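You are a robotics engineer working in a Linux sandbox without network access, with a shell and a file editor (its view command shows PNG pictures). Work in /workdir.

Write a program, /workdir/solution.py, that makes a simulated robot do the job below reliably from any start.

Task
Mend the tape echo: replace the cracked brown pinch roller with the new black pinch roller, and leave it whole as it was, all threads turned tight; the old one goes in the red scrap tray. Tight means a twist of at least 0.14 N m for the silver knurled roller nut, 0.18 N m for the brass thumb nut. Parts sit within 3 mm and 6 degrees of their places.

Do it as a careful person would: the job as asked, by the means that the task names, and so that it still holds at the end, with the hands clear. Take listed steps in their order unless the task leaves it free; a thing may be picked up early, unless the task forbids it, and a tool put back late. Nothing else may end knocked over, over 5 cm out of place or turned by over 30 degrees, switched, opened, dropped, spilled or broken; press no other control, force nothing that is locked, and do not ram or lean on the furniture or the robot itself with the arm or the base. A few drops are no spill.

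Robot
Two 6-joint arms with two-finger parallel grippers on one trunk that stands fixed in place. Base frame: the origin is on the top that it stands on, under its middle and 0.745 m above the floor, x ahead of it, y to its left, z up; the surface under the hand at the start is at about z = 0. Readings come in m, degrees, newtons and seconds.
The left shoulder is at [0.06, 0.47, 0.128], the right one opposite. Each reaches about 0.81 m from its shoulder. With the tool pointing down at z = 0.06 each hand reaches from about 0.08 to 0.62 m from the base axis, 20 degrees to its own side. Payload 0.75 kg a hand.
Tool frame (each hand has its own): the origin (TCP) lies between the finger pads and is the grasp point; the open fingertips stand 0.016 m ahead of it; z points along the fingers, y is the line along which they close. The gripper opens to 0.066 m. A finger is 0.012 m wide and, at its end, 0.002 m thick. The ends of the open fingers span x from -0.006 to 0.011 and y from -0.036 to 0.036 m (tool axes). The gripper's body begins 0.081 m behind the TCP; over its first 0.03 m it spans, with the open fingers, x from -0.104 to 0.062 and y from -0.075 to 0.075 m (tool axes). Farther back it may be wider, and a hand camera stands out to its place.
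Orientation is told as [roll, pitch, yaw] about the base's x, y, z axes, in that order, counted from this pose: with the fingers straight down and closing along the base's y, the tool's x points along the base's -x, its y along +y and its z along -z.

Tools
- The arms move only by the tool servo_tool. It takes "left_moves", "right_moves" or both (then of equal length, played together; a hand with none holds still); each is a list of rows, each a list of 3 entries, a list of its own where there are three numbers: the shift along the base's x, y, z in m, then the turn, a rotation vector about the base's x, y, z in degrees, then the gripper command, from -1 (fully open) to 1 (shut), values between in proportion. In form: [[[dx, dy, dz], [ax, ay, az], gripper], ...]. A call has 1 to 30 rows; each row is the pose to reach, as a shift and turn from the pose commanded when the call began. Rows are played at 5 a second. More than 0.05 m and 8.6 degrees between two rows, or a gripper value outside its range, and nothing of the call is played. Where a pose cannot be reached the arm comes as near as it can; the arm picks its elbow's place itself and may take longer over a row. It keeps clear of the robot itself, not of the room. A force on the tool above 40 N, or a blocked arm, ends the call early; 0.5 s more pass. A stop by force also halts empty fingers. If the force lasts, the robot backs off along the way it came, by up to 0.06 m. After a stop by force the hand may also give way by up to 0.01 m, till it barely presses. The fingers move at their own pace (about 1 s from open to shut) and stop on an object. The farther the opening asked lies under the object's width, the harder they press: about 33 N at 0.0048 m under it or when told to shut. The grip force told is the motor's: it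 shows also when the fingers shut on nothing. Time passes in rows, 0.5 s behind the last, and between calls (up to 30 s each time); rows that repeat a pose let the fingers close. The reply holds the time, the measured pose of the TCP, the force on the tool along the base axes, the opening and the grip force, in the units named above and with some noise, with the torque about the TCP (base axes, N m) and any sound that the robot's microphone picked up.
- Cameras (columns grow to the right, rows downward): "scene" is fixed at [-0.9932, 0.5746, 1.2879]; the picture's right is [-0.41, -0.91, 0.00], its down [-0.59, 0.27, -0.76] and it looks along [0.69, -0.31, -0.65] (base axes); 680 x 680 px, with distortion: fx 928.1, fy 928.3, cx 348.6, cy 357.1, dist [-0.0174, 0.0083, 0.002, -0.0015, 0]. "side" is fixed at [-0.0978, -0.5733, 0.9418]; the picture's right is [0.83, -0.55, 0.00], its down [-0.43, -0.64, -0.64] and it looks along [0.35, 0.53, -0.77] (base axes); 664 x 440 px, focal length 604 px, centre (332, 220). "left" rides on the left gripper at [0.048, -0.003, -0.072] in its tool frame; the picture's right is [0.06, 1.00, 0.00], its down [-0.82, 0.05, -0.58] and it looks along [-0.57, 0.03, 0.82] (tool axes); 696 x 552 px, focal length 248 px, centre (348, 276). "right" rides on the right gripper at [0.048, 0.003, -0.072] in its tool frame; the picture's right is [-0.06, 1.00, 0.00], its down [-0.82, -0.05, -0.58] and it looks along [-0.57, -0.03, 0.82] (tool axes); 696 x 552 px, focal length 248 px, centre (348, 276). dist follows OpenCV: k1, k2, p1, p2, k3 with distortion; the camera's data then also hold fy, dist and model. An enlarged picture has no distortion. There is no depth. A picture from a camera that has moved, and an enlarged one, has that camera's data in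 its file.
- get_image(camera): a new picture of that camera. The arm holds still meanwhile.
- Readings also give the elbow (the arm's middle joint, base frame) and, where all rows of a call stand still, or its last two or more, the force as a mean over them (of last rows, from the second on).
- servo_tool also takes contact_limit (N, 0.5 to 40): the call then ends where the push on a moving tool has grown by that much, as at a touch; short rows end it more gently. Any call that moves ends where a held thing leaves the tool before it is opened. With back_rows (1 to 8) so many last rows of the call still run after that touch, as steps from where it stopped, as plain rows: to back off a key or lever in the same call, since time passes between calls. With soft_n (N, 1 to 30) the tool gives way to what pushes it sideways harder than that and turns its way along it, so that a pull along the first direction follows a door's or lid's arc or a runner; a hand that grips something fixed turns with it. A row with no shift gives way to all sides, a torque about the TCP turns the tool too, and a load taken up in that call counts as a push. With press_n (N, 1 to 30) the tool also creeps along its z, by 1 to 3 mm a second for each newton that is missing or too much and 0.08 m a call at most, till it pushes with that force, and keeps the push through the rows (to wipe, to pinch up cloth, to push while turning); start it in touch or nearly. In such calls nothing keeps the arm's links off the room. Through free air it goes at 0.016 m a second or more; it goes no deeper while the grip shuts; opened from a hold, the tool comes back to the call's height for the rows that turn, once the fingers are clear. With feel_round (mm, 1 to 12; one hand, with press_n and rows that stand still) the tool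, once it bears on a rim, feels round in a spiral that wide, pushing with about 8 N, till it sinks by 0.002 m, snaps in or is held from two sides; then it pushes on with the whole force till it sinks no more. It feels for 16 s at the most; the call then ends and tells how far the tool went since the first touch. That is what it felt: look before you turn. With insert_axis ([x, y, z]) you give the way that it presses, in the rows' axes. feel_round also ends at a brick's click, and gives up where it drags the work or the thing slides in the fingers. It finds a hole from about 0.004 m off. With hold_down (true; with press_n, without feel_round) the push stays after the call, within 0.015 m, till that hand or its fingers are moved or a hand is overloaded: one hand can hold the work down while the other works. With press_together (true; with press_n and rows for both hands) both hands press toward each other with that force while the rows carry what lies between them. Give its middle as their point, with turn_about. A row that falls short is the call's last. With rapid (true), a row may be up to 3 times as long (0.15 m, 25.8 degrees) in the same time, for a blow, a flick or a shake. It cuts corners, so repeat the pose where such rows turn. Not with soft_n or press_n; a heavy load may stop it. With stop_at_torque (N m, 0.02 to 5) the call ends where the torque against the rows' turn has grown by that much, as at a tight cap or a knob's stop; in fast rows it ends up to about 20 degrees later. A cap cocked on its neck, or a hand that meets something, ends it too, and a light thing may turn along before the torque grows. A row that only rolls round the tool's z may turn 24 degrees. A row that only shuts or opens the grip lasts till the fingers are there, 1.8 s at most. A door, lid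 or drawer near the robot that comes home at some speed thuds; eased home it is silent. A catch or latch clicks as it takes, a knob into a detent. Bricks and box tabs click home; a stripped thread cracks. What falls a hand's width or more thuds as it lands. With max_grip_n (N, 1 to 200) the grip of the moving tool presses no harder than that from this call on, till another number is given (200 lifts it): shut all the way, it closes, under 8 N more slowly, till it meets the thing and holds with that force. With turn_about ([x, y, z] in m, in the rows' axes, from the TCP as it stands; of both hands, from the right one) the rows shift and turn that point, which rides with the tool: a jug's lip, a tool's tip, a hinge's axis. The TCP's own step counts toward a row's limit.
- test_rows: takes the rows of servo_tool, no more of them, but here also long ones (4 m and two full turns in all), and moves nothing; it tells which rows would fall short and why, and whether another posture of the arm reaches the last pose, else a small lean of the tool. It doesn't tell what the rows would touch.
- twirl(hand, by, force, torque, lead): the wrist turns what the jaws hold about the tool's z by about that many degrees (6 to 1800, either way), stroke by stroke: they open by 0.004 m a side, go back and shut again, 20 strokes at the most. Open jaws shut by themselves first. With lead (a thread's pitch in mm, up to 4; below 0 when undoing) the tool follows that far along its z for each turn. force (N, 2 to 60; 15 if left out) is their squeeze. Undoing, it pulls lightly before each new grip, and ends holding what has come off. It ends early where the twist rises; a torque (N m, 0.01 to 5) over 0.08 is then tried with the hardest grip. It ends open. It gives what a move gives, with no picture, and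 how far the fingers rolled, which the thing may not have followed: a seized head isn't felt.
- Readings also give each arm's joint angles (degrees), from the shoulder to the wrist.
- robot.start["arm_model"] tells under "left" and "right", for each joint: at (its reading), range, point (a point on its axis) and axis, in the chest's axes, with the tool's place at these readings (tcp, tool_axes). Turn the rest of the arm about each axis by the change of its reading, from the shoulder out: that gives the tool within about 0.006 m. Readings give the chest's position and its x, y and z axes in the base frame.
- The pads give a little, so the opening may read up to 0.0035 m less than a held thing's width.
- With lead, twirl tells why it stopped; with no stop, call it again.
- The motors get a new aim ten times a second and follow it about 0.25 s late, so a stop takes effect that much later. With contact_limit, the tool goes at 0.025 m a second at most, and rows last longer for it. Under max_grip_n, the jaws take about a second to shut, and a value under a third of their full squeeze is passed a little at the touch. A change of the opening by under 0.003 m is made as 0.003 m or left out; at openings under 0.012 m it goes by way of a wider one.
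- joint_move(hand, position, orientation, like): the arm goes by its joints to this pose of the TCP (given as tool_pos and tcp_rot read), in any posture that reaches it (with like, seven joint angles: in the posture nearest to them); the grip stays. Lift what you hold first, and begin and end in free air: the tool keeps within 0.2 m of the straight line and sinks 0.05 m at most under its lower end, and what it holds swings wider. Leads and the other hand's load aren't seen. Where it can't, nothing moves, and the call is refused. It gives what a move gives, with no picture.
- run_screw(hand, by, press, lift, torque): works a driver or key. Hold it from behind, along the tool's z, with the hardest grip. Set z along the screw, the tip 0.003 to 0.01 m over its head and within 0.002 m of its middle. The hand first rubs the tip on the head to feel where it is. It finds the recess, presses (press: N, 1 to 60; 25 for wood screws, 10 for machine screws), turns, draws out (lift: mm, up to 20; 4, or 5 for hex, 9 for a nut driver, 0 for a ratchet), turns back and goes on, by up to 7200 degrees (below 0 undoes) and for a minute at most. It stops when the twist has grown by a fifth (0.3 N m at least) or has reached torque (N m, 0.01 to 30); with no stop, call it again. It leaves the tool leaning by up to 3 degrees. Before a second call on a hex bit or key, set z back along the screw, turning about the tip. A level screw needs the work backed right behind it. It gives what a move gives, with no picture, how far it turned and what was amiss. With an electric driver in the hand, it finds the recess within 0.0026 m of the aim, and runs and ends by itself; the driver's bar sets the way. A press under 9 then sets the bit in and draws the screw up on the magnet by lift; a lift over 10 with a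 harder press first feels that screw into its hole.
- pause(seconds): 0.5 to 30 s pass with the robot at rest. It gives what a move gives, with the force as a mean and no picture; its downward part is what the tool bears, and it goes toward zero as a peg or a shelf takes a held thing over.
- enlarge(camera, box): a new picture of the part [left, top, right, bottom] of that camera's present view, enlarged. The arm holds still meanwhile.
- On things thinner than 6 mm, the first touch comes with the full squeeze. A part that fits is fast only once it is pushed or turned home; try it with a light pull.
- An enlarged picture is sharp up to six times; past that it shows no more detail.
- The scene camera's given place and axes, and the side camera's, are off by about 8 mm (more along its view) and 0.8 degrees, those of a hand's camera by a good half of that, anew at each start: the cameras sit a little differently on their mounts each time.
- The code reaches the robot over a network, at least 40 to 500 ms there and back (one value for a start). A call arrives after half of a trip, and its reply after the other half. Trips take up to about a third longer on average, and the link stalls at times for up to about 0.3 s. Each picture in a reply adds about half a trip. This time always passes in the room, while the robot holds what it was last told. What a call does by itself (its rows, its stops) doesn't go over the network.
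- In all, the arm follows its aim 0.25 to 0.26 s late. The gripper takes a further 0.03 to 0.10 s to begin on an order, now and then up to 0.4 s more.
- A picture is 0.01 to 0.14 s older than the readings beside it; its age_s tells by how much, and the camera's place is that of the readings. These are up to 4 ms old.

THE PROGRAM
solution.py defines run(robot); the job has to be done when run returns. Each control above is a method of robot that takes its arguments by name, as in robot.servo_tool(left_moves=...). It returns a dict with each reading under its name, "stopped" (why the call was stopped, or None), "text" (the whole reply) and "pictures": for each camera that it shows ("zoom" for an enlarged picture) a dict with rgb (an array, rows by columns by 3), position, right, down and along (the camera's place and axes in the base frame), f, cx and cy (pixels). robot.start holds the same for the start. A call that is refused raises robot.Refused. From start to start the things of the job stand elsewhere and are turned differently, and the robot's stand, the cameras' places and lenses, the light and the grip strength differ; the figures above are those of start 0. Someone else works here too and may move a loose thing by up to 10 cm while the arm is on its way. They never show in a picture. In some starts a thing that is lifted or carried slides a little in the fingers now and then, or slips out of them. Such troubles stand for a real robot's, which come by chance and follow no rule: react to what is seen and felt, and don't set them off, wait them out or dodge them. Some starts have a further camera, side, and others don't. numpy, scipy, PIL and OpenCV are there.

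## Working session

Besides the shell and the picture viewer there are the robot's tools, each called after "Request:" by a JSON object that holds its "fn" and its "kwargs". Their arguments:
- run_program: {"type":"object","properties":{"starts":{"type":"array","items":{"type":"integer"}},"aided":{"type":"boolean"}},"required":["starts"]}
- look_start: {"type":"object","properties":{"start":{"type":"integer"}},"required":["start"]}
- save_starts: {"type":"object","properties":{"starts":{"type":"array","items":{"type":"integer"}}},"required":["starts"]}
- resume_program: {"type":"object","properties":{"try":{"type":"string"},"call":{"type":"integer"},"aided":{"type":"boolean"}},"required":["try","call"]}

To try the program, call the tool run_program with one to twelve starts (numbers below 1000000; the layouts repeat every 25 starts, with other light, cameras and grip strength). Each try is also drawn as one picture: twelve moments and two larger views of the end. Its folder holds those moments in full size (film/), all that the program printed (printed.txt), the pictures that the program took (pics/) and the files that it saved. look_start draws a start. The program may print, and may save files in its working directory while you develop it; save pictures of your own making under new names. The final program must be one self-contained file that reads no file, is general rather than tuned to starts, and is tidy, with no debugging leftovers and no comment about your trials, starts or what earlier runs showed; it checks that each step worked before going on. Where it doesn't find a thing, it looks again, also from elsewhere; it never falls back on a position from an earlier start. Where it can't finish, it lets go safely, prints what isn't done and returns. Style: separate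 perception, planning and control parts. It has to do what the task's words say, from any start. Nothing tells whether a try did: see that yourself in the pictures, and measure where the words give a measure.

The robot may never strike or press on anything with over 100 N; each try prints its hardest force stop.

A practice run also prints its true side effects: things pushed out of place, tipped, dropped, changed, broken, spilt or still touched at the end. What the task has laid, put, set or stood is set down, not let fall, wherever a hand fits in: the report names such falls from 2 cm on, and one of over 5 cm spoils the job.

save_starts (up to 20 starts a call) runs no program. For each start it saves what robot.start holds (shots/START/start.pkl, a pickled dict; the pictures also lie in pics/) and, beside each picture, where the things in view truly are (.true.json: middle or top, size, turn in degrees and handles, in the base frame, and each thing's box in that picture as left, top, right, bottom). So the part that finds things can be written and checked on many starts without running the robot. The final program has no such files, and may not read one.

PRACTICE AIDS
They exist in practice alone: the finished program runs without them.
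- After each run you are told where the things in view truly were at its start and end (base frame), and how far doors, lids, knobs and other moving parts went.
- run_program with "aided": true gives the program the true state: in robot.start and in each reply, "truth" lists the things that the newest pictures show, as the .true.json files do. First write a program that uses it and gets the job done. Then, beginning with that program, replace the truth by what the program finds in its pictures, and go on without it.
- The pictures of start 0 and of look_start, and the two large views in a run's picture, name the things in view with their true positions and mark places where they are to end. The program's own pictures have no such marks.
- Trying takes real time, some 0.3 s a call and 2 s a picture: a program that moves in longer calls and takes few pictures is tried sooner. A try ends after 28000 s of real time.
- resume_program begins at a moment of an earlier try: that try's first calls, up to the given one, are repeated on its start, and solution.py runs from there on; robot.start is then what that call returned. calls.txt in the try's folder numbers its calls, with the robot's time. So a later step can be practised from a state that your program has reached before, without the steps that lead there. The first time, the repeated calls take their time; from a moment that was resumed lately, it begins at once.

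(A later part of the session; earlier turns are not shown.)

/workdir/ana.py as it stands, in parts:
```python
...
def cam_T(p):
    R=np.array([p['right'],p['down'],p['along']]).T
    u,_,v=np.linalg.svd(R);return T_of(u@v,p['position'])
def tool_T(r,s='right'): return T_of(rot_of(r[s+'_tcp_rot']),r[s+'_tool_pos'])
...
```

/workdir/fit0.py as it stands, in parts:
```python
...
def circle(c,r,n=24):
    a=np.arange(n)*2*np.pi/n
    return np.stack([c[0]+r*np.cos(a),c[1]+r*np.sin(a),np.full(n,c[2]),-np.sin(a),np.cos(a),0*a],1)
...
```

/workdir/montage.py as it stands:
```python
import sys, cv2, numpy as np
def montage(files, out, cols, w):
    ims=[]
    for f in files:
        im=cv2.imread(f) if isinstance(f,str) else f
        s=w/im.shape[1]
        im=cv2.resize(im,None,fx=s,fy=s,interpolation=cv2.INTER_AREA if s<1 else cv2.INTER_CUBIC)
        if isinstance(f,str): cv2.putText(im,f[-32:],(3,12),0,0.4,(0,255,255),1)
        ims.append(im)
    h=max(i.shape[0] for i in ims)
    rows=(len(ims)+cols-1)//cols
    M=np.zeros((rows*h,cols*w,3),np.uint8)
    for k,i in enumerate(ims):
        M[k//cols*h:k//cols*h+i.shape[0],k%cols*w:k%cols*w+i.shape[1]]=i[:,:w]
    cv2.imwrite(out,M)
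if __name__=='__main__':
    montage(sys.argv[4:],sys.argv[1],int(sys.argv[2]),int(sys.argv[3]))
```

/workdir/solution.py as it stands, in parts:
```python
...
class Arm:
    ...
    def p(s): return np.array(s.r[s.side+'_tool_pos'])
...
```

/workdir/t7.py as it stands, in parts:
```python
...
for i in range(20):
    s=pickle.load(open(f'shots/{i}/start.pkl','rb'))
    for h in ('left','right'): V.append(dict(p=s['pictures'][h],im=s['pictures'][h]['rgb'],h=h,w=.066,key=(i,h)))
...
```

View /workdir/tmp/m1.png

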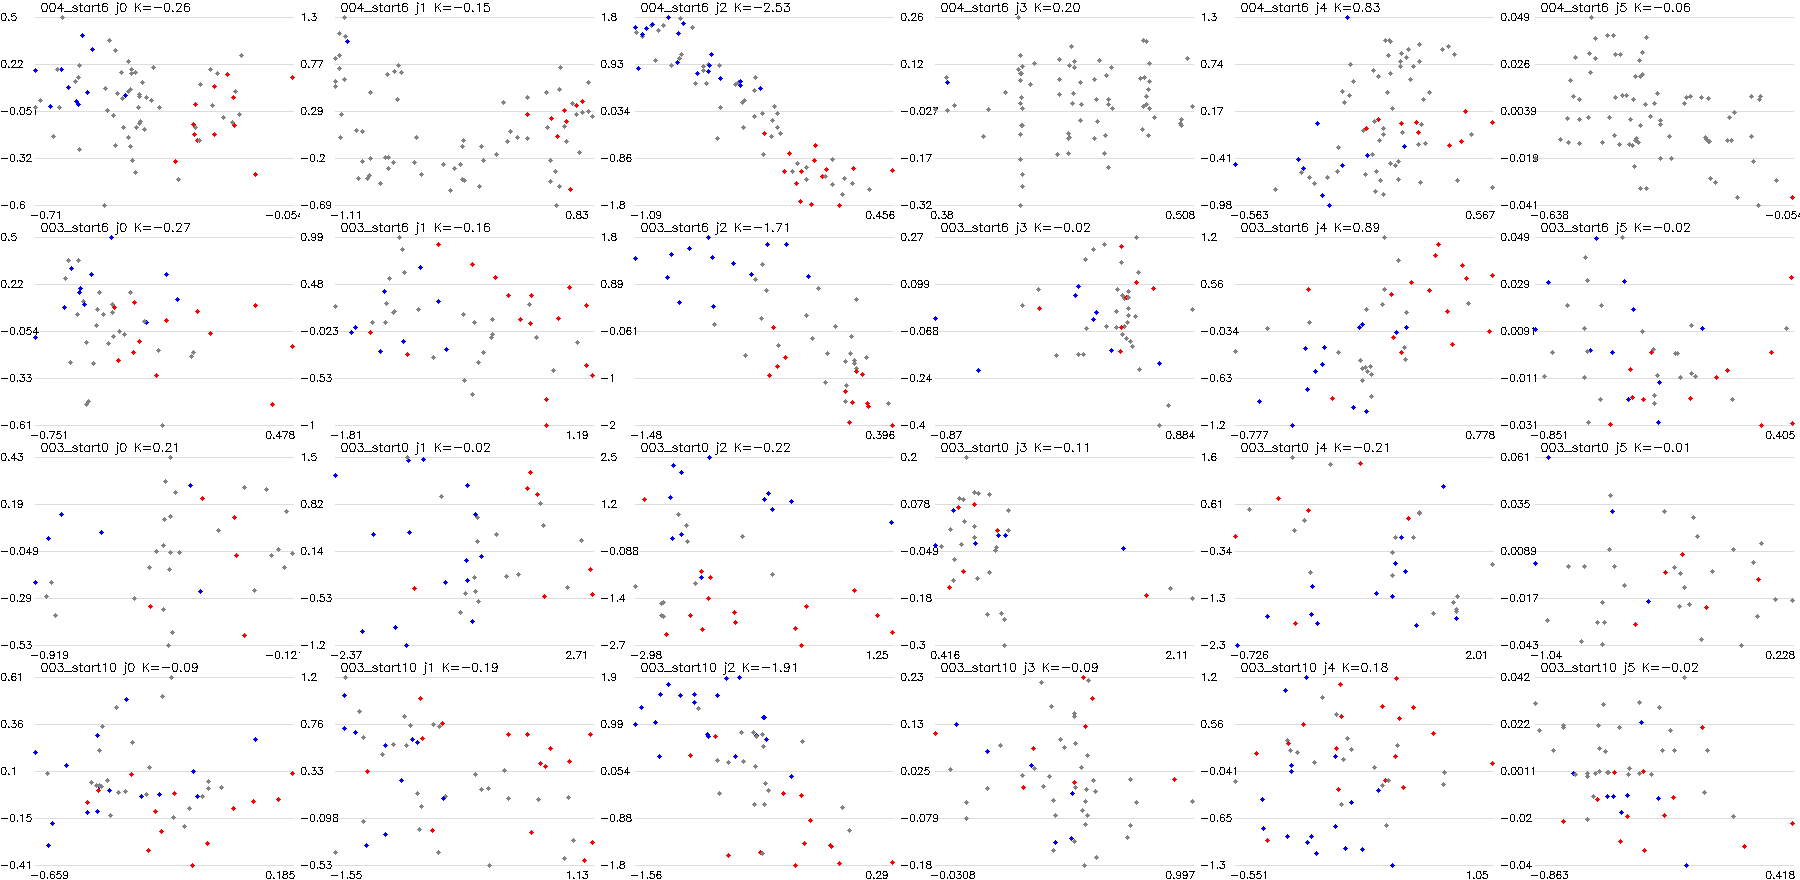

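```bash
mkdir -p /workdir/src; cd /workdir/src; cat > a_head.py <<'EOF'
"""Mend the tape echo: swap its pinch roller and close it up again."""
import cv2
import numpy as np
from scipy.optimize import least_squares
from scipy.spatial.transform import Rotation

# ======================================================================
# Geometry
# ======================================================================

FINGERS_DOWN = np.diag([-1.0, 1.0, -1.0])


def pose(position=(0, 0, 0), rotation=None):
    matrix = np.eye(4)
    matrix[:3, 3] = position
    if rotation is not None:
        matrix[:3, :3] = rotation
    return matrix


def turn(rotvec):
    return Rotation.from_rotvec(rotvec).as_matrix()


def rotvec(matrix):
    return Rotation.from_matrix(matrix[:3, :3]).as_rotvec()


def flat_pose(position, yaw):
    return pose(position, turn([0, 0, yaw]))


def down_pose(position, yaw, pitch=0.0):
    """A tool pose with the fingers down; a pitch swings them back under the camera."""
    return pose(position, turn([0, 0, yaw]) @ turn([0, pitch, 0]) @ FINGERS_DOWN)


def yaw_of(matrix):
    return np.arctan2(-matrix[0, 1], matrix[1, 1])


def inv(matrix):
    return np.linalg.inv(matrix)


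def carry(matrix, points):
    return np.asarray(points, float) @ matrix[:3, :3].T + matrix[:3, 3]


def twist(goal, now):
    """The shift and the rotation vector that take one pose to another."""
    return np.r_[goal[:3, 3] - now[:3, 3], rotvec(goal[:3, :3] @ now[:3, :3].T)]


def twisted(matrix, step):
    return pose(matrix[:3, 3] + step[:3], turn(step[3:]) @ matrix[:3, :3])


def raised(matrix, height):
    return pose(matrix[:3, 3] + [0, 0, height], matrix[:3, :3])


def at_height(matrix, height):
    return raised(matrix, height - matrix[2, 3])


def norm(vector):
    return float(np.linalg.norm(vector))


def wrap(angle):
    return (angle + np.pi) % (2 * np.pi) - np.pi

EOF
cat > b_edges.py <<'EOF'

# ======================================================================
# Perception: fitting edge models to pictures
# ======================================================================

def line(start, end, step=0.004, trim=0.003):
    """Samples along a straight edge, as rows of point and tangent."""
    start, end = np.array(start, float), np.array(end, float)
    length = norm(end - start)
    tangent = (end - start) / length
    along = np.linspace(trim, length - trim, max(2, int(length / step)))
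    return np.hstack([start + along[:, None] * tangent, np.tile(tangent, (len(along), 1))])


def outline(x0, x1, y0, y1, z, step=0.004, trim=0.003):
    corners = [(x0, y0, z), (x1, y0, z), (x1, y1, z), (x0, y1, z)]
    return np.vstack([line(corners[i - 1], corners[i], step, trim) for i in range(4)])


def ring(centre, radius, count=32):
    angle = np.arange(count) * 2 * np.pi / count
    radial = np.stack([np.cos(angle), np.sin(angle), 0 * angle], 1)
    return np.hstack([centre + radius * radial, np.cross([0, 0, 1.0], radial)])


def blocked(points, eye, boxes):
    """Which points have one of the boxes between them and the eye."""
    ray = eye - points
    ray = np.where(abs(ray) < 1e-9, 1e-9, ray)
    hidden = np.zeros(len(points), bool)
    for low, high in boxes:
        a, b = (np.array(low) - points) / ray, (np.array(high) - points) / ray
        enter, leave = np.minimum(a, b).max(1), np.maximum(a, b).min(1)
        hidden |= (enter < leave) & (leave > 0.004) & (enter < 1)
    return hidden


class Picture:
    """A picture, its camera, and a mask of the pixels that show the room."""

    def __init__(self, data):
        self.rgb = np.asarray(data["rgb"])
        self.image = cv2.GaussianBlur(self.rgb.astype(np.float32), (0, 0), 0.7)
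        self.f = float(data["f"])
        self.centre = np.array([data["cx"], data["cy"]]) - 0.5
        self.distortion = np.array(data.get("dist", np.zeros(5)), float)
        u, _, v = np.linalg.svd(np.array([data["right"], data["down"], data["along"]]).T)
        self.told = pose(data["position"], u @ v)
        self.camera = self.told
        self.clear = np.zeros(self.rgb.shape[:2], np.uint8)
        self.clear[4:-4, 4:-4] = 1

    def pixels(self, seen):
        """Pixels of points given in the camera's frame."""
        flat = seen[..., :2] / np.maximum(seen[..., 2:], 1e-3)
        if self.distortion.any():
            k1, k2, p1, p2, k3 = self.distortion
            x, y = flat[..., 0], flat[..., 1]
            r2 = np.minimum(x * x + y * y, 1.0)
            gain = 1 + r2 * (k1 + r2 * (k2 + r2 * k3))
            flat = np.stack([x * gain + 2 * p1 * x * y + p2 * (r2 + 2 * x * x),
                             y * gain + 2 * p2 * x * y + p1 * (r2 + 2 * y * y)], -1)
        return flat * self.f + self.centre

    def project(self, points):
        return self.pixels(carry(inv(self.camera), points))

    def on_plane(self, pixel, height):
        ray = self.camera[:3, :3] @ np.r_[(np.asarray(pixel) - self.centre) / self.f, 1]
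        return self.camera[:3, 3] + ray * (height - self.camera[2, 3]) / ray[2]

    def shows(self, pixels):
        index = np.round(pixels).astype(int)
        rows, columns = self.clear.shape
        return self.clear[index[..., 1].clip(0, rows - 1), index[..., 0].clip(0, columns - 1)] > 0

    def cover(self, points, margin=4):
        """Masks the convex hull of points given in the camera's frame."""
        hull = cv2.convexHull(self.pixels(points).clip(-5000, 5000).astype(np.int32))
        cv2.fillConvexPoly(self.clear, hull, 0)
        cv2.polylines(self.clear, [hull], True, 0, 2 * margin)

    def sample(self, image, pixels):
        pixels = pixels.astype(np.float32)
        return cv2.remap(image, pixels[..., 0], pixels[..., 1], cv2.INTER_LINEAR)

    def edge_field(self, blur):
        """Edge strength by direction (doubled angle), evened out between strong and faint edges."""
        image = cv2.GaussianBlur(self.image, (0, 0), 0.7)
        gx, gy = cv2.Sobel(image, -1, 1, 0) / 8, cv2.Sobel(image, -1, 0, 1) / 8
        xx, xy, yy = (gx * gx).sum(2), (gx * gy).sum(2), (gy * gy).sum(2)
        weight = self.clear / (xx + yy + 9)
        return cv2.GaussianBlur(np.dstack([(xx - yy) * weight, 2 * xy * weight]), (0, 0), blur) * blur

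    def edges_near(self, pixels, normals, reach):
        """The offset along each normal to the best edge within reach, and that edge's contrast."""
        steps = np.arange(-reach - 1, reach + 1.01, 0.5)
        sideways = normals[:, ::-1] * [-1, 1]
        profile = sum(self.sample(self.image, (pixels + k * sideways)[:, None] + steps[:, None] * normals[:, None])
                      for k in (-1.2, 0, 1.2)) / 3
        slope = np.linalg.norm(profile[:, 2:] - profile[:, :-2], axis=2)
        before, here, after, steps = slope[:, :-2], slope[:, 1:-1], slope[:, 2:], steps[2:-2]
        merit = ((here > before) & (here >= after)) * np.sqrt(here) * np.exp(-0.5 * (steps / reach) ** 2)
        best = (np.arange(len(pixels)), merit.argmax(1))
        bend = np.minimum(before[best] - 2 * here[best] + after[best], -1e-6)
        fraction = np.clip(0.5 * (before[best] - after[best]) / bend, -1, 1)
        return steps[best[1]] + 0.5 * fraction, np.where(merit[best] > 0, here[best], 0)


class Fit:
    """Fits a model's pose in the camera's frame to the edges of a picture.

    model(eye) gives the edge samples that can be seen from a point of the model's frame.
    spread is the uncertainty of the guess: shifts along and turns about the model's axes,
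    the turns taken about the pivot.
    """

    def __init__(self, picture, model, guess, spread, pivot=(0, 0, 0)):
        self.picture, self.model, self.guess = picture, model, guess
        self.spread, self.pivot = np.array(spread, float), np.array(pivot, float)
        self.state = np.zeros(6)
        self.matched, self.share, self.covariance = 0, 0.0, np.diag(self.spread ** 2)

    @property
    def pose(self):
        rotation = turn(self.state[3:])
        return self.guess @ pose(self.pivot + self.state[:3] - rotation @ self.pivot, rotation)

    def _pixels(self, points, states):
        rotations = Rotation.from_rotvec(states[:, 3:]).as_matrix()
        moved = (points - self.pivot) @ rotations.transpose(0, 2, 1) + self.pivot + states[:, None, :3]
        return self.picture.pixels(carry(self.guess, moved))

    def _samples(self):
        placed = self.pose
        edges = self.model(inv(placed)[:3, 3])
        seen = carry(placed, edges[:, :3])
        pixels = self.picture.pixels(seen)
        tangents = self.picture.pixels(carry(placed, edges[:, :3] + 1e-4 * edges[:, 3:])) - pixels
        tangents /= np.linalg.norm(tangents, axis=1)[:, None] + 1e-12
        keep = (seen[:, 2] > 0.02) & self.picture.shows(pixels)
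        return edges[keep, :3], pixels[keep], tangents[keep, ::-1] * [1, -1]

    def search(self, blurs=(4, 4, 3, 3, 2, 2, 1.4, 1.4, 1, 1), crowd=600):
        """Looks for the best pose all over the spread, by evolving a crowd of poses."""
        points, _, normals = self._samples()
        if len(points) < 8:
            return self
        facing = np.stack([normals[:, 0] ** 2 - normals[:, 1] ** 2, 2 * normals[:, 0] * normals[:, 1]], 1)
        random = np.random.default_rng(0)
        states = random.normal(size=(4 * crowd, 6)) * self.spread
        fields = {blur: self.picture.edge_field(blur) for blur in set(blurs)}
        for blur in blurs:
            merit = (self.picture.sample(fields[blur], self._pixels(points, states)) * facing).sum(2)
            merit = merit.clip(0).mean(1) - 0.003 * ((states / self.spread) ** 2).sum(1)
            best = states[np.argsort(-merit)[:crowd // 8]]
            a, b, c = best[random.integers(len(best), size=(3, crowd))]
            states = np.vstack([best, a + 0.5 * (b - c) + 0.02 * self.spread * random.normal(size=(crowd, 6))])
        self.state = best[0]
        return self

    def refine(self, reaches=(4, 3, 2)):
        """Snaps the model onto the nearest edges and counts the samples that found one."""
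        prior = np.diag(self.spread ** -2.0)
        for reach in reaches:
            points, pixels, normals = self._samples()
            expected = len(points)
            if expected < 8:
                self.matched, self.share = 0, 0.0
                return self
            offsets, contrast = self.picture.edges_near(pixels, normals, reach)
            keep = contrast > 2.5
            points, normals, found = points[keep], normals[keep], (pixels + offsets[:, None] * normals)[keep]
            for step in range(6):
                probes = self.state + np.vstack([np.zeros(6), 1e-6 * np.eye(6)])
                misses = ((self._pixels(points, probes) - found) * normals).sum(2)
                miss, slope = misses[0], (misses[1:] - misses[0]).T / 1e-6
                weight = (1 + (miss / max(0.7, 0.6 * reach * 0.7 ** step)) ** 2) ** -2 * 2
                information = slope.T @ (slope * weight[:, None]) + prior
                self.state = self.state - np.linalg.solve(information, slope.T @ (weight * miss) + prior @ self.state)
        self.matched = int((abs(miss) < 1.0).sum())
        self.share = self.matched / expected
        self.covariance = inv(information)
        return self

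    @property
    def doubt(self):
        """How uncertain the pivot's place is after the fit."""
        return float(np.sqrt(np.trace(self.covariance[:3, :3])))

EOF
cat > c_models.py <<'EOF'

# ======================================================================
# Perception: what the things look like
# ======================================================================

FINGERTIP = 0.016          # the fingers' ends, ahead of the TCP
FULL_OPENING = 0.066


def finger_edges(opening):
    """The silhouette of both fingers as their hand's camera sees it, in the tool's frame."""
    one = np.vstack([line((0.0091, 0.00015, 0.0159), (-0.0007, 0.00015, 0.0159), 0.0011, 0.002),
                     line((-0.0007, 0.00015, 0.0159), (-0.0136, 0.0037, -0.020), 0.0018, 0.002),
                     line((0.0091, 0.0024, 0.0159), (0.0148, 0.0141, -0.012), 0.0015, 0.002)])
    one[:, 1] += opening / 2
    return np.vstack([one, one * [1, -1, 1, 1, -1, 1]])


def finger_hulls(opening):
    """Convex bodies in the tool's frame that hide what the fingers and their carriages hide."""
    blade = np.array([(0.0091, 0, 0.016), (0.0091, 0.0024, 0.016), (-0.0007, 0, 0.016), (-0.0007, 0.0024, 0.016),
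                      (0.0195, 0.024, -0.035), (0.0195, 0.001, -0.035), (-0.0215, 0.0045, -0.042),
                      (-0.0215, 0.03, -0.042)])
    carriage = np.array([(x, y, z) for x, z in ((0.022, -0.036), (0.024, -0.056), (-0.06, -0.05), (-0.06, -0.075))
                         for y in (0.002, 0.12)])
    return [(part + [0, opening / 2, 0]) * [1, side, 1] for part in (blade, carriage) for side in (1, -1)]


# The deck's frame lies on the table under the middle of the lid, x pointing away from the knobs.
DECK = (-0.109, 0.061, -0.135, 0.135)
DECK_TOP = 0.070
LID = (-0.050, 0.050, -0.093, 0.093)
LID_TOP = 0.125
STUDS = ((0.0, 0.076), (0.0, -0.076))


def deck_model(lid=True, nuts=(0, 1)):
    edges = [outline(*DECK, DECK_TOP - 0.0012)]
    boxes = []
    if lid:
        edges.append(outline(*LID, LID_TOP))
        boxes += [((-0.0495, -0.0925, DECK_TOP), (0.0495, 0.0925, LID_TOP - 0.0005)),
                  ((-0.008, -0.028, LID_TOP), (0.008, 0.028, 0.148))]
    for i in nuts:
        x, y = STUDS[i]
        edges.append(ring((x, y, 0.136), 0.0137, 20))
        boxes.append(((x - 0.014, y - 0.014, LID_TOP), (x + 0.014, y + 0.014, 0.1355)))
    edges = np.vstack(edges)
    return lambda eye: edges[~blocked(edges[:, :3], eye, boxes)]

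EOF
cat > e_hand.py <<'EOF'

# ======================================================================
# Control: one arm, its true pose and its motions
# ======================================================================

class Kinematics:
    """The arm's six turning joints, from the model that the robot tells."""

    JOINTS = [0, 1, 3, 4, 5, 6]

    def __init__(self, start, side):
        model = start["arm_model"][side]
        chest = pose(start["chest position"], np.array(start["chest axes"]).T)
        axes = np.array(model["axis"])[self.JOINTS] @ chest[:3, :3].T
        self.axes = axes / np.linalg.norm(axes, axis=1)[:, None]
        self.points = carry(chest, np.array(model["point"])[self.JOINTS])
        self.rest = np.radians(model["at"])[self.JOINTS]
        self.limits = np.radians(model["range"])[self.JOINTS]
        self.tool = chest @ pose(model["tcp"], Rotation.from_matrix(np.array(model["tool_axes"]).T).as_matrix())
        self.shoulder = self.points[1]

    def forward(self, joints):
        """The tool's pose and the Jacobian."""
        chain, points, axes = np.eye(4), [], []
        for point, axis, rotation in zip(self.points, self.axes, turn(self.axes * (joints - self.rest)[:, None])):
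            points.append(carry(chain, point))
            axes.append(chain[:3, :3] @ axis)
            chain = chain @ pose(point - rotation @ point, rotation)
        tool = chain @ self.tool
        return tool, np.hstack([np.cross(axes, tool[:3, 3] - np.array(points)), axes]).T

    def inverse(self, goal, joints):
        """The joint angles near the given ones that come closest to a pose."""
        for _ in range(40):
            tool, jacobian = self.forward(joints)
            step = np.linalg.solve(jacobian.T @ jacobian + 1e-5 * np.eye(6), jacobian.T @ twist(goal, tool))
            joints = np.clip(joints + step / max(1, abs(step).max() / 0.4), *self.limits.T)
            if abs(step).max() < 1e-5:
                break
        return joints


class Friction:
    """Tracks, joint by joint, how far the command leads the joint and the lead that starts it moving."""

    USUAL = np.radians([0.24, 0.85, 0.5, 0.25, 0.33, 0.15])

    def __init__(self):
        self.state = np.stack([np.zeros(6), self.USUAL], 1)
        self.covariance = np.array([np.diag([(0.7 * b) ** 2, (0.25 * b) ** 2]) for b in self.USUAL])

    @property
    def lead(self):
        return self.state[:, 0]

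    @property
    def band(self):
        return np.clip(self.state[:, 1], 0.4 * self.USUAL, 2.5 * self.USUAL)

    def learn(self, push, peak, final, moved):
        """push: the share of the band asked for; peak, final: the command's changes; moved: the joints'."""
        for j, usual in enumerate(self.USUAL):
            covariance = self.covariance[j]
            if abs(push[j]) > 0.6:
                sense = np.array([1.0, -push[j]])
                gain = covariance @ sense / (sense @ covariance @ sense + (0.2 * usual) ** 2)
                self.state[j] += gain * (moved[j] - peak[j] - sense @ self.state[j])
                covariance -= np.outer(gain, sense @ covariance)
            covariance += np.diag([(0.08 * usual) ** 2, (0.015 * usual) ** 2])
        self.state[:, 0] = np.clip(self.lead + final - moved, -1.5 * self.band, 1.5 * self.band)

    def assume(self, lead, doubt):
        self.state[:, 0] = lead
        self.covariance[:, 0, 0] = (doubt * self.USUAL) ** 2
        self.covariance[:, 0, 1] = self.covariance[:, 1, 0] = 0


class Hand:
    """One arm. Poses going in and out are true ones: the readings corrected by what the camera saw."""

    def __init__(self, robot, side):
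        self.robot, self.side = robot, side
        self.arm = Kinematics(robot.start, side)
        self.friction = Friction()
        self.offsets = np.zeros(6)
        self.slack = np.zeros(6)
        self.command = -1.0
        self._take(robot.start)
        self.told_mount = inv(self.read) @ Picture(robot.start["pictures"][side]).told
        self.mount = self.told_mount

    # ---- readings

    def _take(self, reply):
        self.reply = reply
        rotation = Rotation.from_euler("xyz", self._reading("tcp_rot"), degrees=True).as_matrix()
        self.read = pose(self._reading("tool_pos"), rotation @ FINGERS_DOWN)
        self.joints = self.arm.inverse(self.read, np.radians(self._reading("joint angles"))[self.arm.JOINTS])
        return reply

    def _reading(self, name):
        return self.reply[f"{self.side}_{name}"]

    @property
    def opening(self):
        return self._reading("gripper_width")

    @property
    def modelled(self):
        """The pose that the readings and the joints' offsets give."""
        plain = self.arm.forward(self.joints)[0]
        return twisted(self.read, twist(self.arm.forward(self.joints + self.offsets)[0], plain))

    @property
    def pose(self):
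        return twisted(self.modelled, self.slack)

    @property
    def position(self):
        return self.pose[:3, 3]

    def _to_read(self, goal):
        """The reading and the joint angles at which the tool truly is at the goal."""
        goal = twisted(goal, -self.slack)
        true_joints = self.arm.inverse(goal, self.joints + self.offsets)
        joints = true_joints - self.offsets
        return twisted(goal, twist(self.arm.forward(joints)[0], self.arm.forward(true_joints)[0])), joints

    def reaches(self, goal):
        joints = self.arm.inverse(goal, self.joints)
        miss = twist(goal, self.arm.forward(joints)[0])
        return norm(miss[:3]) < 0.001 and norm(miss[3:]) < 0.01 and joints[2] > np.radians(15)

    # ---- pictures

    def look(self, masked=True):
        picture = Picture(self.robot.get_image(camera=self.side)["pictures"][self.side])
        self.read = picture.told @ inv(self.told_mount)
        self.joints = self.arm.inverse(self.read, self.joints)
        picture.camera = self.pose @ self.mount
        if masked:
            for hull in finger_hulls(self.opening):
                picture.cover(carry(inv(self.mount), hull))
        return picture

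    # ---- motions

    def _play(self, steps, **options):
        """Plays rows, given as twists from the pose commanded so far."""
        rows = [[step[:3].tolist(), np.degrees(step[3:]).tolist(), self.command] for step in steps]
        return self._take(self.robot.servo_tool(**{f"{self.side}_moves": rows}, **options))

    def call(self, tool, **arguments):
        """Runs one of the robot's own routines, which leaves the command at an unknown lead."""
        reply = self._take(getattr(self.robot, tool)(hand=self.side, **arguments))
        self.friction.assume(np.zeros(6), 1.0)
        return reply

    def move(self, *goals, speed=0.035, **options):
        """Goes along straight legs, leading each joint through its friction at the end."""
        start, start_joints = self.read, self.joints
        path, joints = [start], [start_joints]
        for goal in goals:
            reading, angles = self._to_read(goal)
            leg = twist(reading, path[-1])
            count = int(np.ceil(max(norm(leg[:3]) / speed, norm(leg[3:]) / np.radians(7), 1e-6)))
            path += [twisted(path[-1], leg * k / count) for k in range(1, count + 1)]
        if len(path) > 27:
            self.move(twisted(self.pose, twist(path[24], start)), speed=speed, **options)
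            return self.move(*goals, speed=speed, **options)
        last_step = angles - self.arm.inverse(path[max(0, len(path) - 3)], angles)
        jacobian = self.arm.forward(angles)[1]
        push = np.tanh(last_step / (0.3 * self.friction.USUAL))
        lead = self.friction.lead.copy()
        commanded = twisted(start, self.arm.forward(start_joints)[1] @ lead)
        ahead = jacobian @ (push * self.friction.band)
        path = path[1:-2] + [twisted(p, ahead) for p in path[1:][-2:] + path[-1:] * 2] + path[-1:]
        reply = self._play([twist(p, commanded) for p in path], **options)
        if reply["stopped"]:
            self.friction.assume(np.zeros(6), 1.0)
        else:
            final = angles - start_joints - lead
            if abs(final).max() > 0.1:
                self.friction.assume(lead, 0.4)
            self.friction.learn(push, final + push * self.friction.band, final, self.joints - start_joints)
        return reply

    def settle(self, goal, tolerance=0.0005, tries=4):
        """Nudges the tool until the readings put it at the goal."""
        for _ in range(tries):
            if self.miss(goal) < tolerance:
                break
            self.move(goal, speed=0.012)
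        return self.miss(goal)

    def miss(self, goal):
        """The distance to a goal, with height and turns counting for less than sideways shifts."""
        return norm(twist(goal, self.pose) * [1, 1, 0.6, 0.04, 0.04, 0.04])

    def grip(self, opening, force=None):
        self.command = float(np.clip(1 - 2 * opening / FULL_OPENING, -1, 1))
        options = {"max_grip_n": force} if force else {}
        self._play([np.zeros(6)], **options)
        return self.opening

EOF
cat > dev.py <<'EOF'

import pickle as _pickle, time as _time
class Logged:
    def __init__(self, robot):
        self._r = robot; self.start = robot.start; self.Refused = robot.Refused
        self._f = open('log.pkl','wb'); self.n = 0; self.truth = robot.start.get('truth')
        self._t = open('trace.txt','w'); self.clock = 0
        self._dump('start', {}, robot.start)
        globals()['DEV'] = self
    def _dump(self, name, kw, r):
        rr = {k:v for k,v in r.items() if k!='pictures'}
        rr['pictures'] = {c:{a:b for a,b in p.items() if a!='rgb'} for c,p in r.get('pictures',{}).items()}
        _pickle.dump((self.n,name,kw,rr), self._f); self._f.flush()
        if r.get('truth') is not None: self.truth = r['truth']
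        self.clock = r.get('clock', self.clock)
    def note(self, *a):
        a=[np.array2string(np.asarray(x),precision=2,suppress_small=True,max_line_width=200) if isinstance(x,np.ndarray) else ('%.3g'%x if isinstance(x,float) else x) for x in a]
        print(self.n,'%.0fs'%self.clock,*a,file=self._t,flush=True)
    def __getattr__(self, name):
        def call(**kw):
            self.n += 1
            r = getattr(self._r,name)(**kw)
            self._dump(name,kw,r)
            extra=[l for l in r['text'].split('\n') if not l.startswith(('left_','right_','clock','chest','left joints','right joints','taken')) and 'of its own' not in l]
            if r['stopped'] or extra: self.note('   <'+name+'>', 'STOP '+str(r['stopped']) if r['stopped'] else '', ' | '.join(extra)[:400])
            return r
        return call
def mm(tw): return np.r_[tw[:3]*1000,np.degrees(tw[3:])]
def true_things(name): return [t for t in DEV.truth if t['name']==name]
EOF
cat > x1.py <<'EOF'

def calibrate_mount(hand):
    picture = hand.look(masked=False)
    fit = Fit(picture, lambda eye: finger_edges(FULL_OPENING), inv(hand.told_mount), [.005,.004,.006,.006,.006,.006], hand.told_mount[:3,3]).search((8,6,6,4,4,3,2,2,1.4,1)).refine()
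    hand.mount = inv(fit.pose)
    DEV.note('mount', mm(twist(hand.mount, hand.told_mount)), fit.matched, fit.share)
class Site:
    def __init__(s, hand, deck): s.hand=hand; s.deck=deck; s.deck0=deck; s.fixes=[]; s.model=deck_model()
    def fix(s, wide=False):
        h=s.hand; p=h.look()
        spread=[.008]*3+[.05]*3 if wide else [.002]*3+[.012]*3
        fit=Fit(p,s.model,inv(p.camera)@s.deck,spread,carry(inv(s.deck),h.position))
        fit.search((10,8,8,6,6,4,4,3,3,2,2,1.4,1) if wide else (3,3,2,2,1.4,1)).refine()
        seen=inv(fit.pose)@inv(h.mount)
        DEV.note('fix',mm(fit.state),fit.matched,fit.share,fit.doubt*1000)
        if fit.share<0.5 or fit.doubt>0.0015: return p
        s.fixes.append((h.joints.copy(),twist(h.read,h.arm.forward(h.joints)[0]),seen))
        def res(x):
            D=flat_pose(s.deck0[:3,3]+[x[6],x[7],0],yaw_of(s.deck0)+x[8])
            return np.concatenate([twist(twisted(h.arm.forward(q+x[:6])[0],e),D@T)/([.001]*3+[.008]*3) for q,e,T in s.fixes]+[x/[.02,.015,.02,.05,.05,.04,.02,.02,.1]])
        x=least_squares(res,np.zeros(9),loss='soft_l1').x
        h.offsets=x[:6]; s.deck=flat_pose(s.deck0[:3,3]+[x[6],x[7],0],yaw_of(s.deck0)+x[8])
        h.slack=twist(s.deck@seen,h.modelled)
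        DEV.note('    off',np.degrees(x[:6]),'slack',mm(h.slack))
        return p
    def at(s,x,y,z,yaw=0,pitch=0): return s.deck@down_pose((x,y,z),np.radians(yaw),np.radians(pitch))
def st(h,tag=''):
    r=h.reply;d=h.side
    DEV.note(tag,'pose',mm(twist(inv(S.deck)@h.pose,down_pose((0,0,0),0))),'F',r[d+'_ft_force'],'M',r[d+'_moment'],r[d+'_gripper_width'],r[d+'_grasp_force'])
def servo(h,f,tol=.0005,n=3):
    for i in range(n):
        g=f()
        for k in range(4):
            if h.miss(g)<tol: break
            h.move(g,speed=.012); DEV.note('      nudge',mm(twist(h.pose,g)),np.degrees(h.friction.band))
        S.fix()
        if h.miss(f())<1.5*tol: break
def zoom(h,box=(248,150,448,310)): h.robot.enlarge(camera=h.side,box=list(box))
def begin(robot):
    global S
    robot=Logged(robot); h=Hand(robot,'right')
    lid=true_things('green deck lid')[0]
    S=Site(h,flat_pose(lid['centre'][:2]+[0],np.radians(lid['yaw']+90)))
    h.move(S.at(-.02,0,.27)); calibrate_mount(h); S.fix(True)
    h.move(S.at(0,0,.22)); S.fix()
    return robot,h
EOF
cat > x2.py <<'EOF'
def run(robot):
    robot,h=begin(robot)
    for i,(x,y) in enumerate(STUDS):
        h.move(S.at(x,y,.19)); S.fix()
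        h.grip(.044)
        h.move(S.at(x,y,.165)); S.fix()
        servo(h,lambda:S.at(x+.002,y,.143)); st(h,'at nut'); zoom(h)
        h.grip(0,15); st(h,'gripped'); h.look(); zoom(h)
        for k in range(8):
            r=h.call('twirl',by=-360*(1 if i==0 else 3),force=15,lead=-1.0); st(h,'twirled'); h.look()
            DEV.note([ (t['centre'],t['yaw'],t['tilt']) for t in true_things('brass thumb nut')])
            if h.opening<0.03: break
            if k==0 and i==0 and true_things('brass thumb nut')[0]['centre'][2]<.1305: pass
        zoom(h)
        break
EOF
cd ..; cat > build.sh <<'EOF'
#!/bin/bash
cd /workdir/src; cat a_head.py b_edges.py c_models.py e_hand.py dev.py "$@" > ../solution.py
EOF
chmod +x build.sh; ./build.sh x1.py x2.py; python3 -c "import solution"
```

```text
(no output)
```

Request:
{"fn": "run_program", "kwargs": {"starts": [6], "aided": true}}

```text
start 6: the program ran to its end; ended at 287 s after 44 calls; force stops 0; side effects: echo nut is still touched; picture: runs/005_start6/film.png
truly, at the start (base frame, m): tape echo deck middle [0.205, -0.172, 0.069], turned -67.0 degrees; new black pinch roller middle [0.21, -0.451, 0.015], turned 107.0 degrees; green deck lid middle [0.227, -0.163, 0.109], turned -67.0 degrees; brass thumb nut middle [0.197, -0.093, 0.13], turned -67.0 degrees; brass thumb nut middle [0.257, -0.233, 0.131], turned -67.0 degrees; echo scrap top [0.245, 0.169, 0.004], turned -101.0 degrees; yellow tour t-shirt middle [0.356, 0.486, 0.031], its own corners (two of the hem, then the upper outer ends) [[0.368, 0.454, 0.009], [0.375, 0.48, 0.001], [0.443, 0.544, 0.001], [0.257, 0.459, 0.002]], the middle of its top edge [0.34, 0.53, 0.002], 21% lying open; tape echo leaflet middle [0.539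, -0.385, 0.133], turned -93.0 degrees; spare part board middle [0.244, -0.403, 0.009], turned -92.0 degrees; red scrap tray middle [0.245, 0.169, 0.015], turned -101.0 degrees
truly, at the end (base frame, m): tape echo deck middle [0.205, -0.172, 0.069], turned -67.0 degrees; new black pinch roller middle [0.21, -0.451, 0.015], turned 107.0 degrees; green deck lid middle [0.227, -0.163, 0.109], turned -67.0 degrees; brass thumb nut middle [0.197, -0.093, 0.136], turned 102.0 degrees; brass thumb nut middle [0.257, -0.233, 0.131], turned -67.0 degrees; echo scrap top [0.245, 0.169, 0.004], turned -101.0 degrees; yellow tour t-shirt middle [0.356, 0.486, 0.031], its own corners (two of the hem, then the upper outer ends) [[0.368, 0.454, 0.009], [0.375, 0.48, 0.001], [0.443, 0.544, 0.001], [0.257, 0.459, 0.002]], the middle of its top edge [0.34, 0.53, 0.002], 21% lying open; red scrap tray middle [0.245, 0.169, 0.015], turned -101.0 degrees; spare part board middle [0.244, -0.403, 0.009], turned -92.0 degrees
```

```bash
cd /workdir; cat runs/$(ls runs | tail -1)/trace.txt | cut -c1-330
```

```text
2 3s mount [-5.46  3.46  2.23  0.    0.09  0.16] 98 1
3 3s fix [-1.24  0.1  -2.46 -0.16  0.81 -2.59] 266 0.917 0.457
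3 3s     off [ 0.09 -0.17 -0.28 -0.42 -0.26 -0.33] slack [-0.    0.    0.03 -0.   -0.01  0.01]
5 6s fix [ 0.12  1.65  0.49 -0.13 -0.23 -0.08] 170 0.829 0.362
5 6s     off [ 0.04 -0.11 -0.3  -0.31 -0.27 -1.3 ] slack [ 0.22 -0.64 -0.18  0.01  0.14  0.07]
7 9s fix [-1.55 -0.51  0.18 -0.28  0.43 -0.03] 167 0.944 0.256
7 9s     off [ 0.01 -0.06 -0.33 -0.32 -0.43 -2.38] slack [ 0.14  0.01 -0.2   0.31 -0.1   0.07]
10 13s fix [ 0.48 -0.1   0.23 -0.16  0.12  0.02] 119 0.915 0.222
10 13s     off [ 0.01  0.01 -0.39 -0.32 -0.56 -2.34] slack [-0.17 -0.05 -0.28  0.38 -0.11  0.04]
11 15s       nudge [ 1.89  0.   -1.49 -0.03 -0.11  0.01] [0.13 0.79 0.29 0.1  0.36 0.06]
12 16s       nudge [-0.12 -0.29 -1.3  -0.25 -0.08  0.02] [0.11 0.84 0.29 0.12 0.36 0.06]
13 18s       nudge [-0.01 -0.4  -1.2  -0.13  0.17  0.02] [0.1  0.84 0.29 0.1  0.36 0.06]
14 20s       nudge [ 0.18 -0.29 -0.9  -0.15 -0.05  0.01] [0.1  0.84 0.29 0.1  0.36 0.06]
15 20s fix [-0.07 -0.24 -0.08  0.04  0.09  0.03] 99 0.884 0.147
15 20s     off [ 0.01  0.04 -0.42 -0.33 -0.66 -2.33] slack [-0.13  0.14 -0.14  0.29 -0.17  0.01]
16 22s       nudge [-0.73 -0.55 -1.03 -0.21  0.25  0.28] [0.1  0.84 0.29 0.1  0.35 0.06]
17 23s       nudge [-0.24 -0.25 -0.82 -0.14  0.07  0.08] [0.1  0.84 0.29 0.1  0.35 0.06]
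18 25s       nudge [ 0.36 -0.15 -0.72 -0.2  -0.06  0.08] [0.1  0.84 0.29 0.1  0.35 0.06]
19 26s       nudge [-0.84  0.25 -0.91  0.05  0.14  0.08] [0.1  0.84 0.29 0.1  0.34 0.06]
20 26s fix [ 0.13 -0.06  0.17 -0.01 -0.05 -0.05] 101 0.91 0.149
20 26s     off [ 0.01  0.07 -0.46 -0.34 -0.72 -2.33] slack [-0.2   0.12 -0.24  0.22 -0.1   0.04]
21 29s       nudge [-0.69 -0.54 -1.18 -0.27 -0.14  0.03] [0.1  0.84 0.31 0.1  0.34 0.06]
22 30s       nudge [-1.69 -0.34 -1.29 -0.15  0.12  0.03] [0.12 0.84 0.33 0.1  0.34 0.06]
23 32s       nudge [-0.99 -0.34 -0.89 -0.21 -0.01  0.03] [0.12 0.84 0.34 0.1  0.34 0.06]
24 33s       nudge [-0.48  0.16 -0.67  0.01 -0.04  0.12] [0.13 0.84 0.34 0.1  0.34 0.06]
25 33s fix [-0.05  0.19  0.14  0.01 -0.    0.02] 103 0.92 0.147
25 33s     off [ 0.01  0.1  -0.49 -0.34 -0.76 -2.35] slack [-0.07 -0.03 -0.31  0.17 -0.08  0.02]
25 33s at nut pose [  2.18  76.05 142.25  -0.02  -0.11   0.09] F [-1.9, -1.1, -1.5] M [0.16, -0.05, 0.01] 0.0441 0.1
27 36s gripped pose [  1.9   75.93 142.39  -0.01  -0.14   0.1 ] F [0.9, 1.1, -0.5] M [0.02, -0.03, 0.02] 0.0273 16.2
30 62s    <twirl>  fingers rolled: -360.0 | strokes: 3
30 62s twirled pose [ -1.57  75.98 144.28   0.3    0.11 178.8 ] F [0.5, 0.8, 1.6] M [-0.1, 0.06, -0.03] 0.042 0
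31 62s [([0.197, -0.093, 0.131], -86.0, 0), ([0.257, -0.233, 0.131], -67.0, 0)]
32 98s    <twirl>  fingers rolled: -360.0 | strokes: 3
32 98s twirled pose [  0.99  76.09 143.79   0.16   0.09 177.7 ] F [-0.5, -0.4, 0.1] M [0.12, -0.1, -0.02] 0.0413 0
33 98s [([0.197, -0.093, 0.132], -88.0, 0), ([0.257, -0.233, 0.131], -67.0, 0)]
34 134s    <twirl>  fingers rolled: -360.0 | strokes: 3
34 134s twirled pose [ -0.32  76.09 144.86   0.66   0.33 176.61] F [0.6, 2.7, 0.8] M [-0.1, 0.09, -0.03] 0.0413 0.1
35 134s [([0.197, -0.093, 0.133], -88.0, 0), ([0.257, -0.233, 0.131], -67.0, 0)]
36 170s    <twirl>  fingers rolled: -360.0 | strokes: 3
36 170s twirled pose [ -0.29  76.17 146.45   0.86   0.58 175.5 ] F [0.7, 1.6, 0.6] M [-0.14, 0.04, -0.02] 0.0413 0
37 170s [([0.197, -0.093, 0.134], -89.0, 0), ([0.257, -0.233, 0.131], -67.0, 0)]
38 206s    <twirl>  fingers rolled: -360.0 | strokes: 3
38 206s twirled pose [ -1.21  76.32 149.73   1.23   0.78 173.7 ] F [1.0, 0.9, 0.7] M [-0.15, 0.04, 0.03] 0.0413 0
39 206s [([0.197, -0.093, 0.135], -91.0, 0), ([0.257, -0.233, 0.131], -67.0, 0)]
40 242s    <twirl>  fingers rolled: -360.0 | strokes: 3
40 242s twirled pose [ -0.47  76.3  155.33   1.19   1.31 171.9 ] F [0.1, 1.4, 0.8] M [-0.14, 0.04, -0.03] 0.0409 0.1
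41 242s [([0.197, -0.093, 0.136], -94.0, 0), ([0.257, -0.233, 0.131], -67.0, 0)]
42 286s    <twirl> STOP the grip shut on nothing fingers rolled: -210.0 | strokes: 2 | stopped: the grip shut on nothing
42 286s twirled pose [  0.24  77.48 158.73  -0.23   1.04  21.48] F [-0.8, -0.1, 1.2] M [0.12, -0.06, -0.03] 0 26
43 286s [([0.197, -0.093, 0.136], 102.0, 0), ([0.257, -0.233, 0.131], -67.0, 0)]
```

```bash
cd /workdir
cd runs/005_start6/pics; ls *.png | tr '\n' ' '; z=($(ls *zoom.png)); f=($(ls *_right.png)); python3 ../../../montage.py ../../../tmp/m1.png 3 600 ${z[0]} ${f[9]} ${z[1]} ${f[10]} ${f[15]} ${z[2]}
```

```text
000_left.png 000_right.png 000_scene.png 000_side.png 002_right.png 003_right.png 006_right.png 008_right.png 012_right.png 018_right.png 024_right.png 030_right.png 031_zoom.png 034_right.png 035_zoom.png 038_right.png 041_right.png 044_right.png 047_right.png 050_right.png 053_right.png 056_right.png 057_zoom.png 
```

View /workdir/tmp/m1.png

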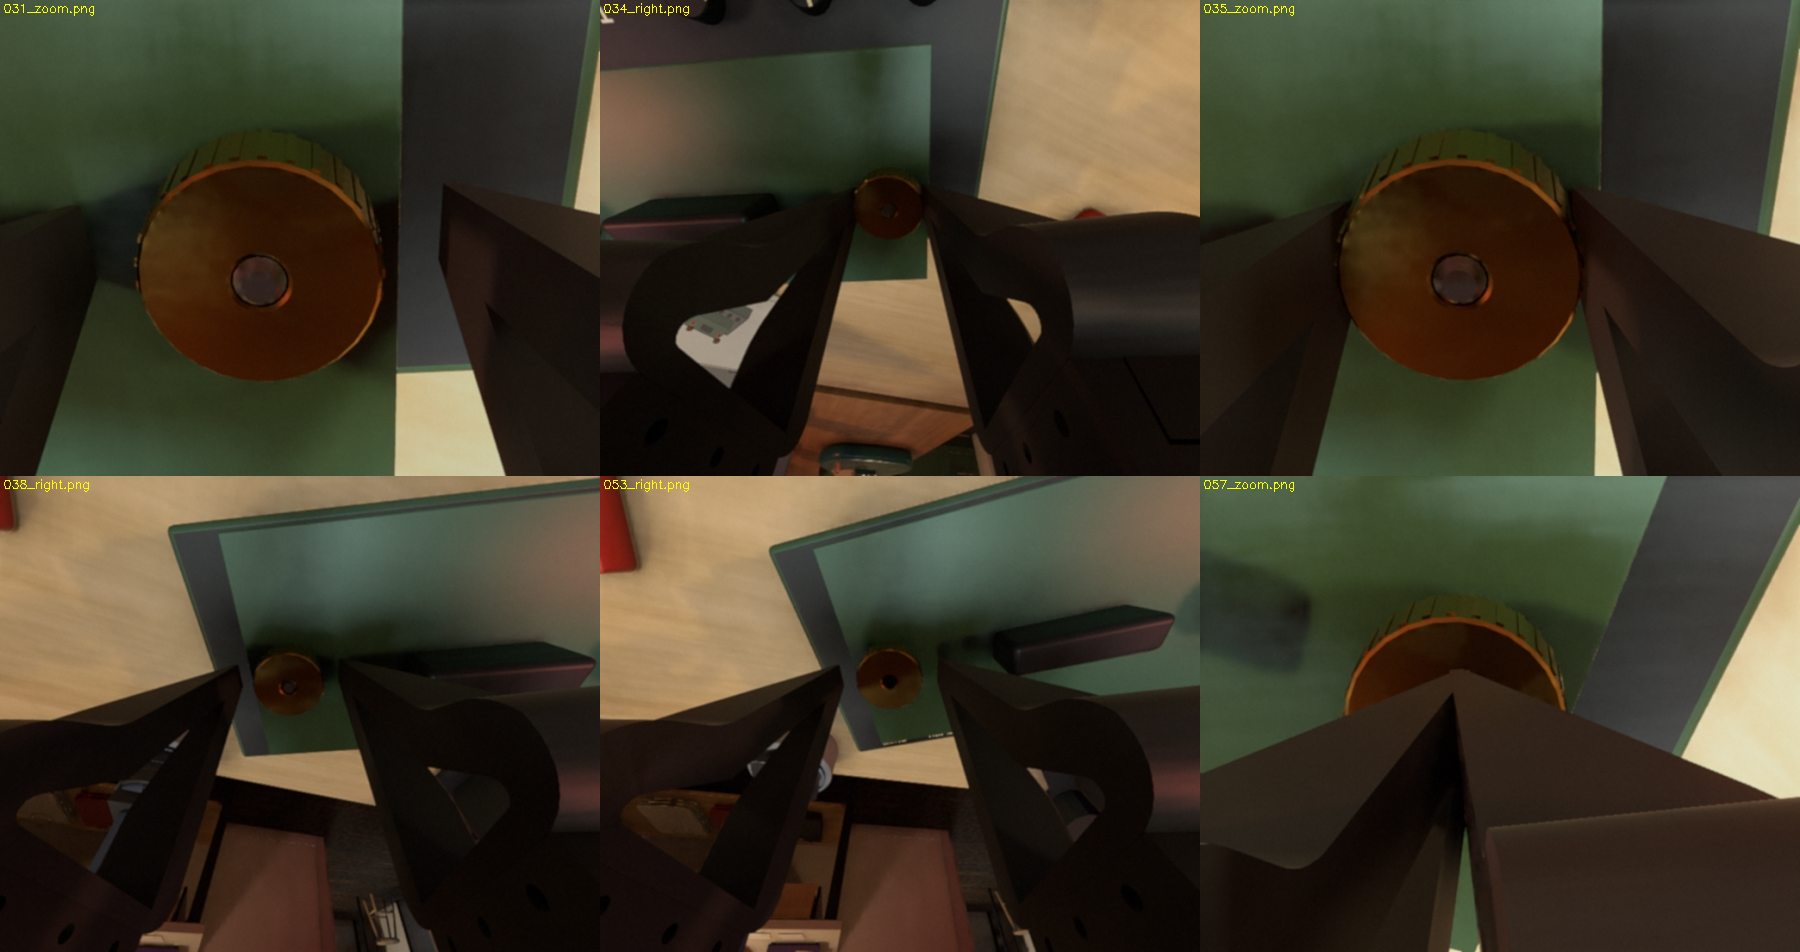

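```bash
cd /workdir; cat > t11.py <<'EOF'
from ana import *
from montage import montage
import sys; sys.path.insert(0,'.')
import solution as S
ims=[]
for i in (0,2,9,10,16,18):
    s=pickle.load(open(f'shots/{i}/start.pkl','rb'))
    xs=np.arange(.75,-.2,-.002);ys=np.arange(.4,-.9,-.002)
    G=np.dstack([*np.meshgrid(xs,ys,indexing='ij'),np.zeros((len(xs),len(ys)))])
    p=S.Picture(s['pictures']['scene']);im=p.sample(p.rgb,p.project(G))[:,:,::-1].copy()
    U=lambda x,y:(int((.4-y)/.002),int((.75-x)/.002))
    for r in (.15,.57): cv2.circle(im,U(.06,-.47),int(r/.002),(255,0,0))
    cv2.circle(im,U(.06,.47),int(.57/.002),(0,255,0))
    for x in np.arange(-.2,.7,.1):
        for y in np.arange(-.8,.4,.1): cv2.circle(im,U(x,y),1,(255,255,255),-1)
    cv2.putText(im,str(i),(5,20),0,.7,(0,255,255));ims.append(im)
montage(ims,'tmp/m1.png',3,620)
EOF
python3 t11.py
```

```text
(no output)
```

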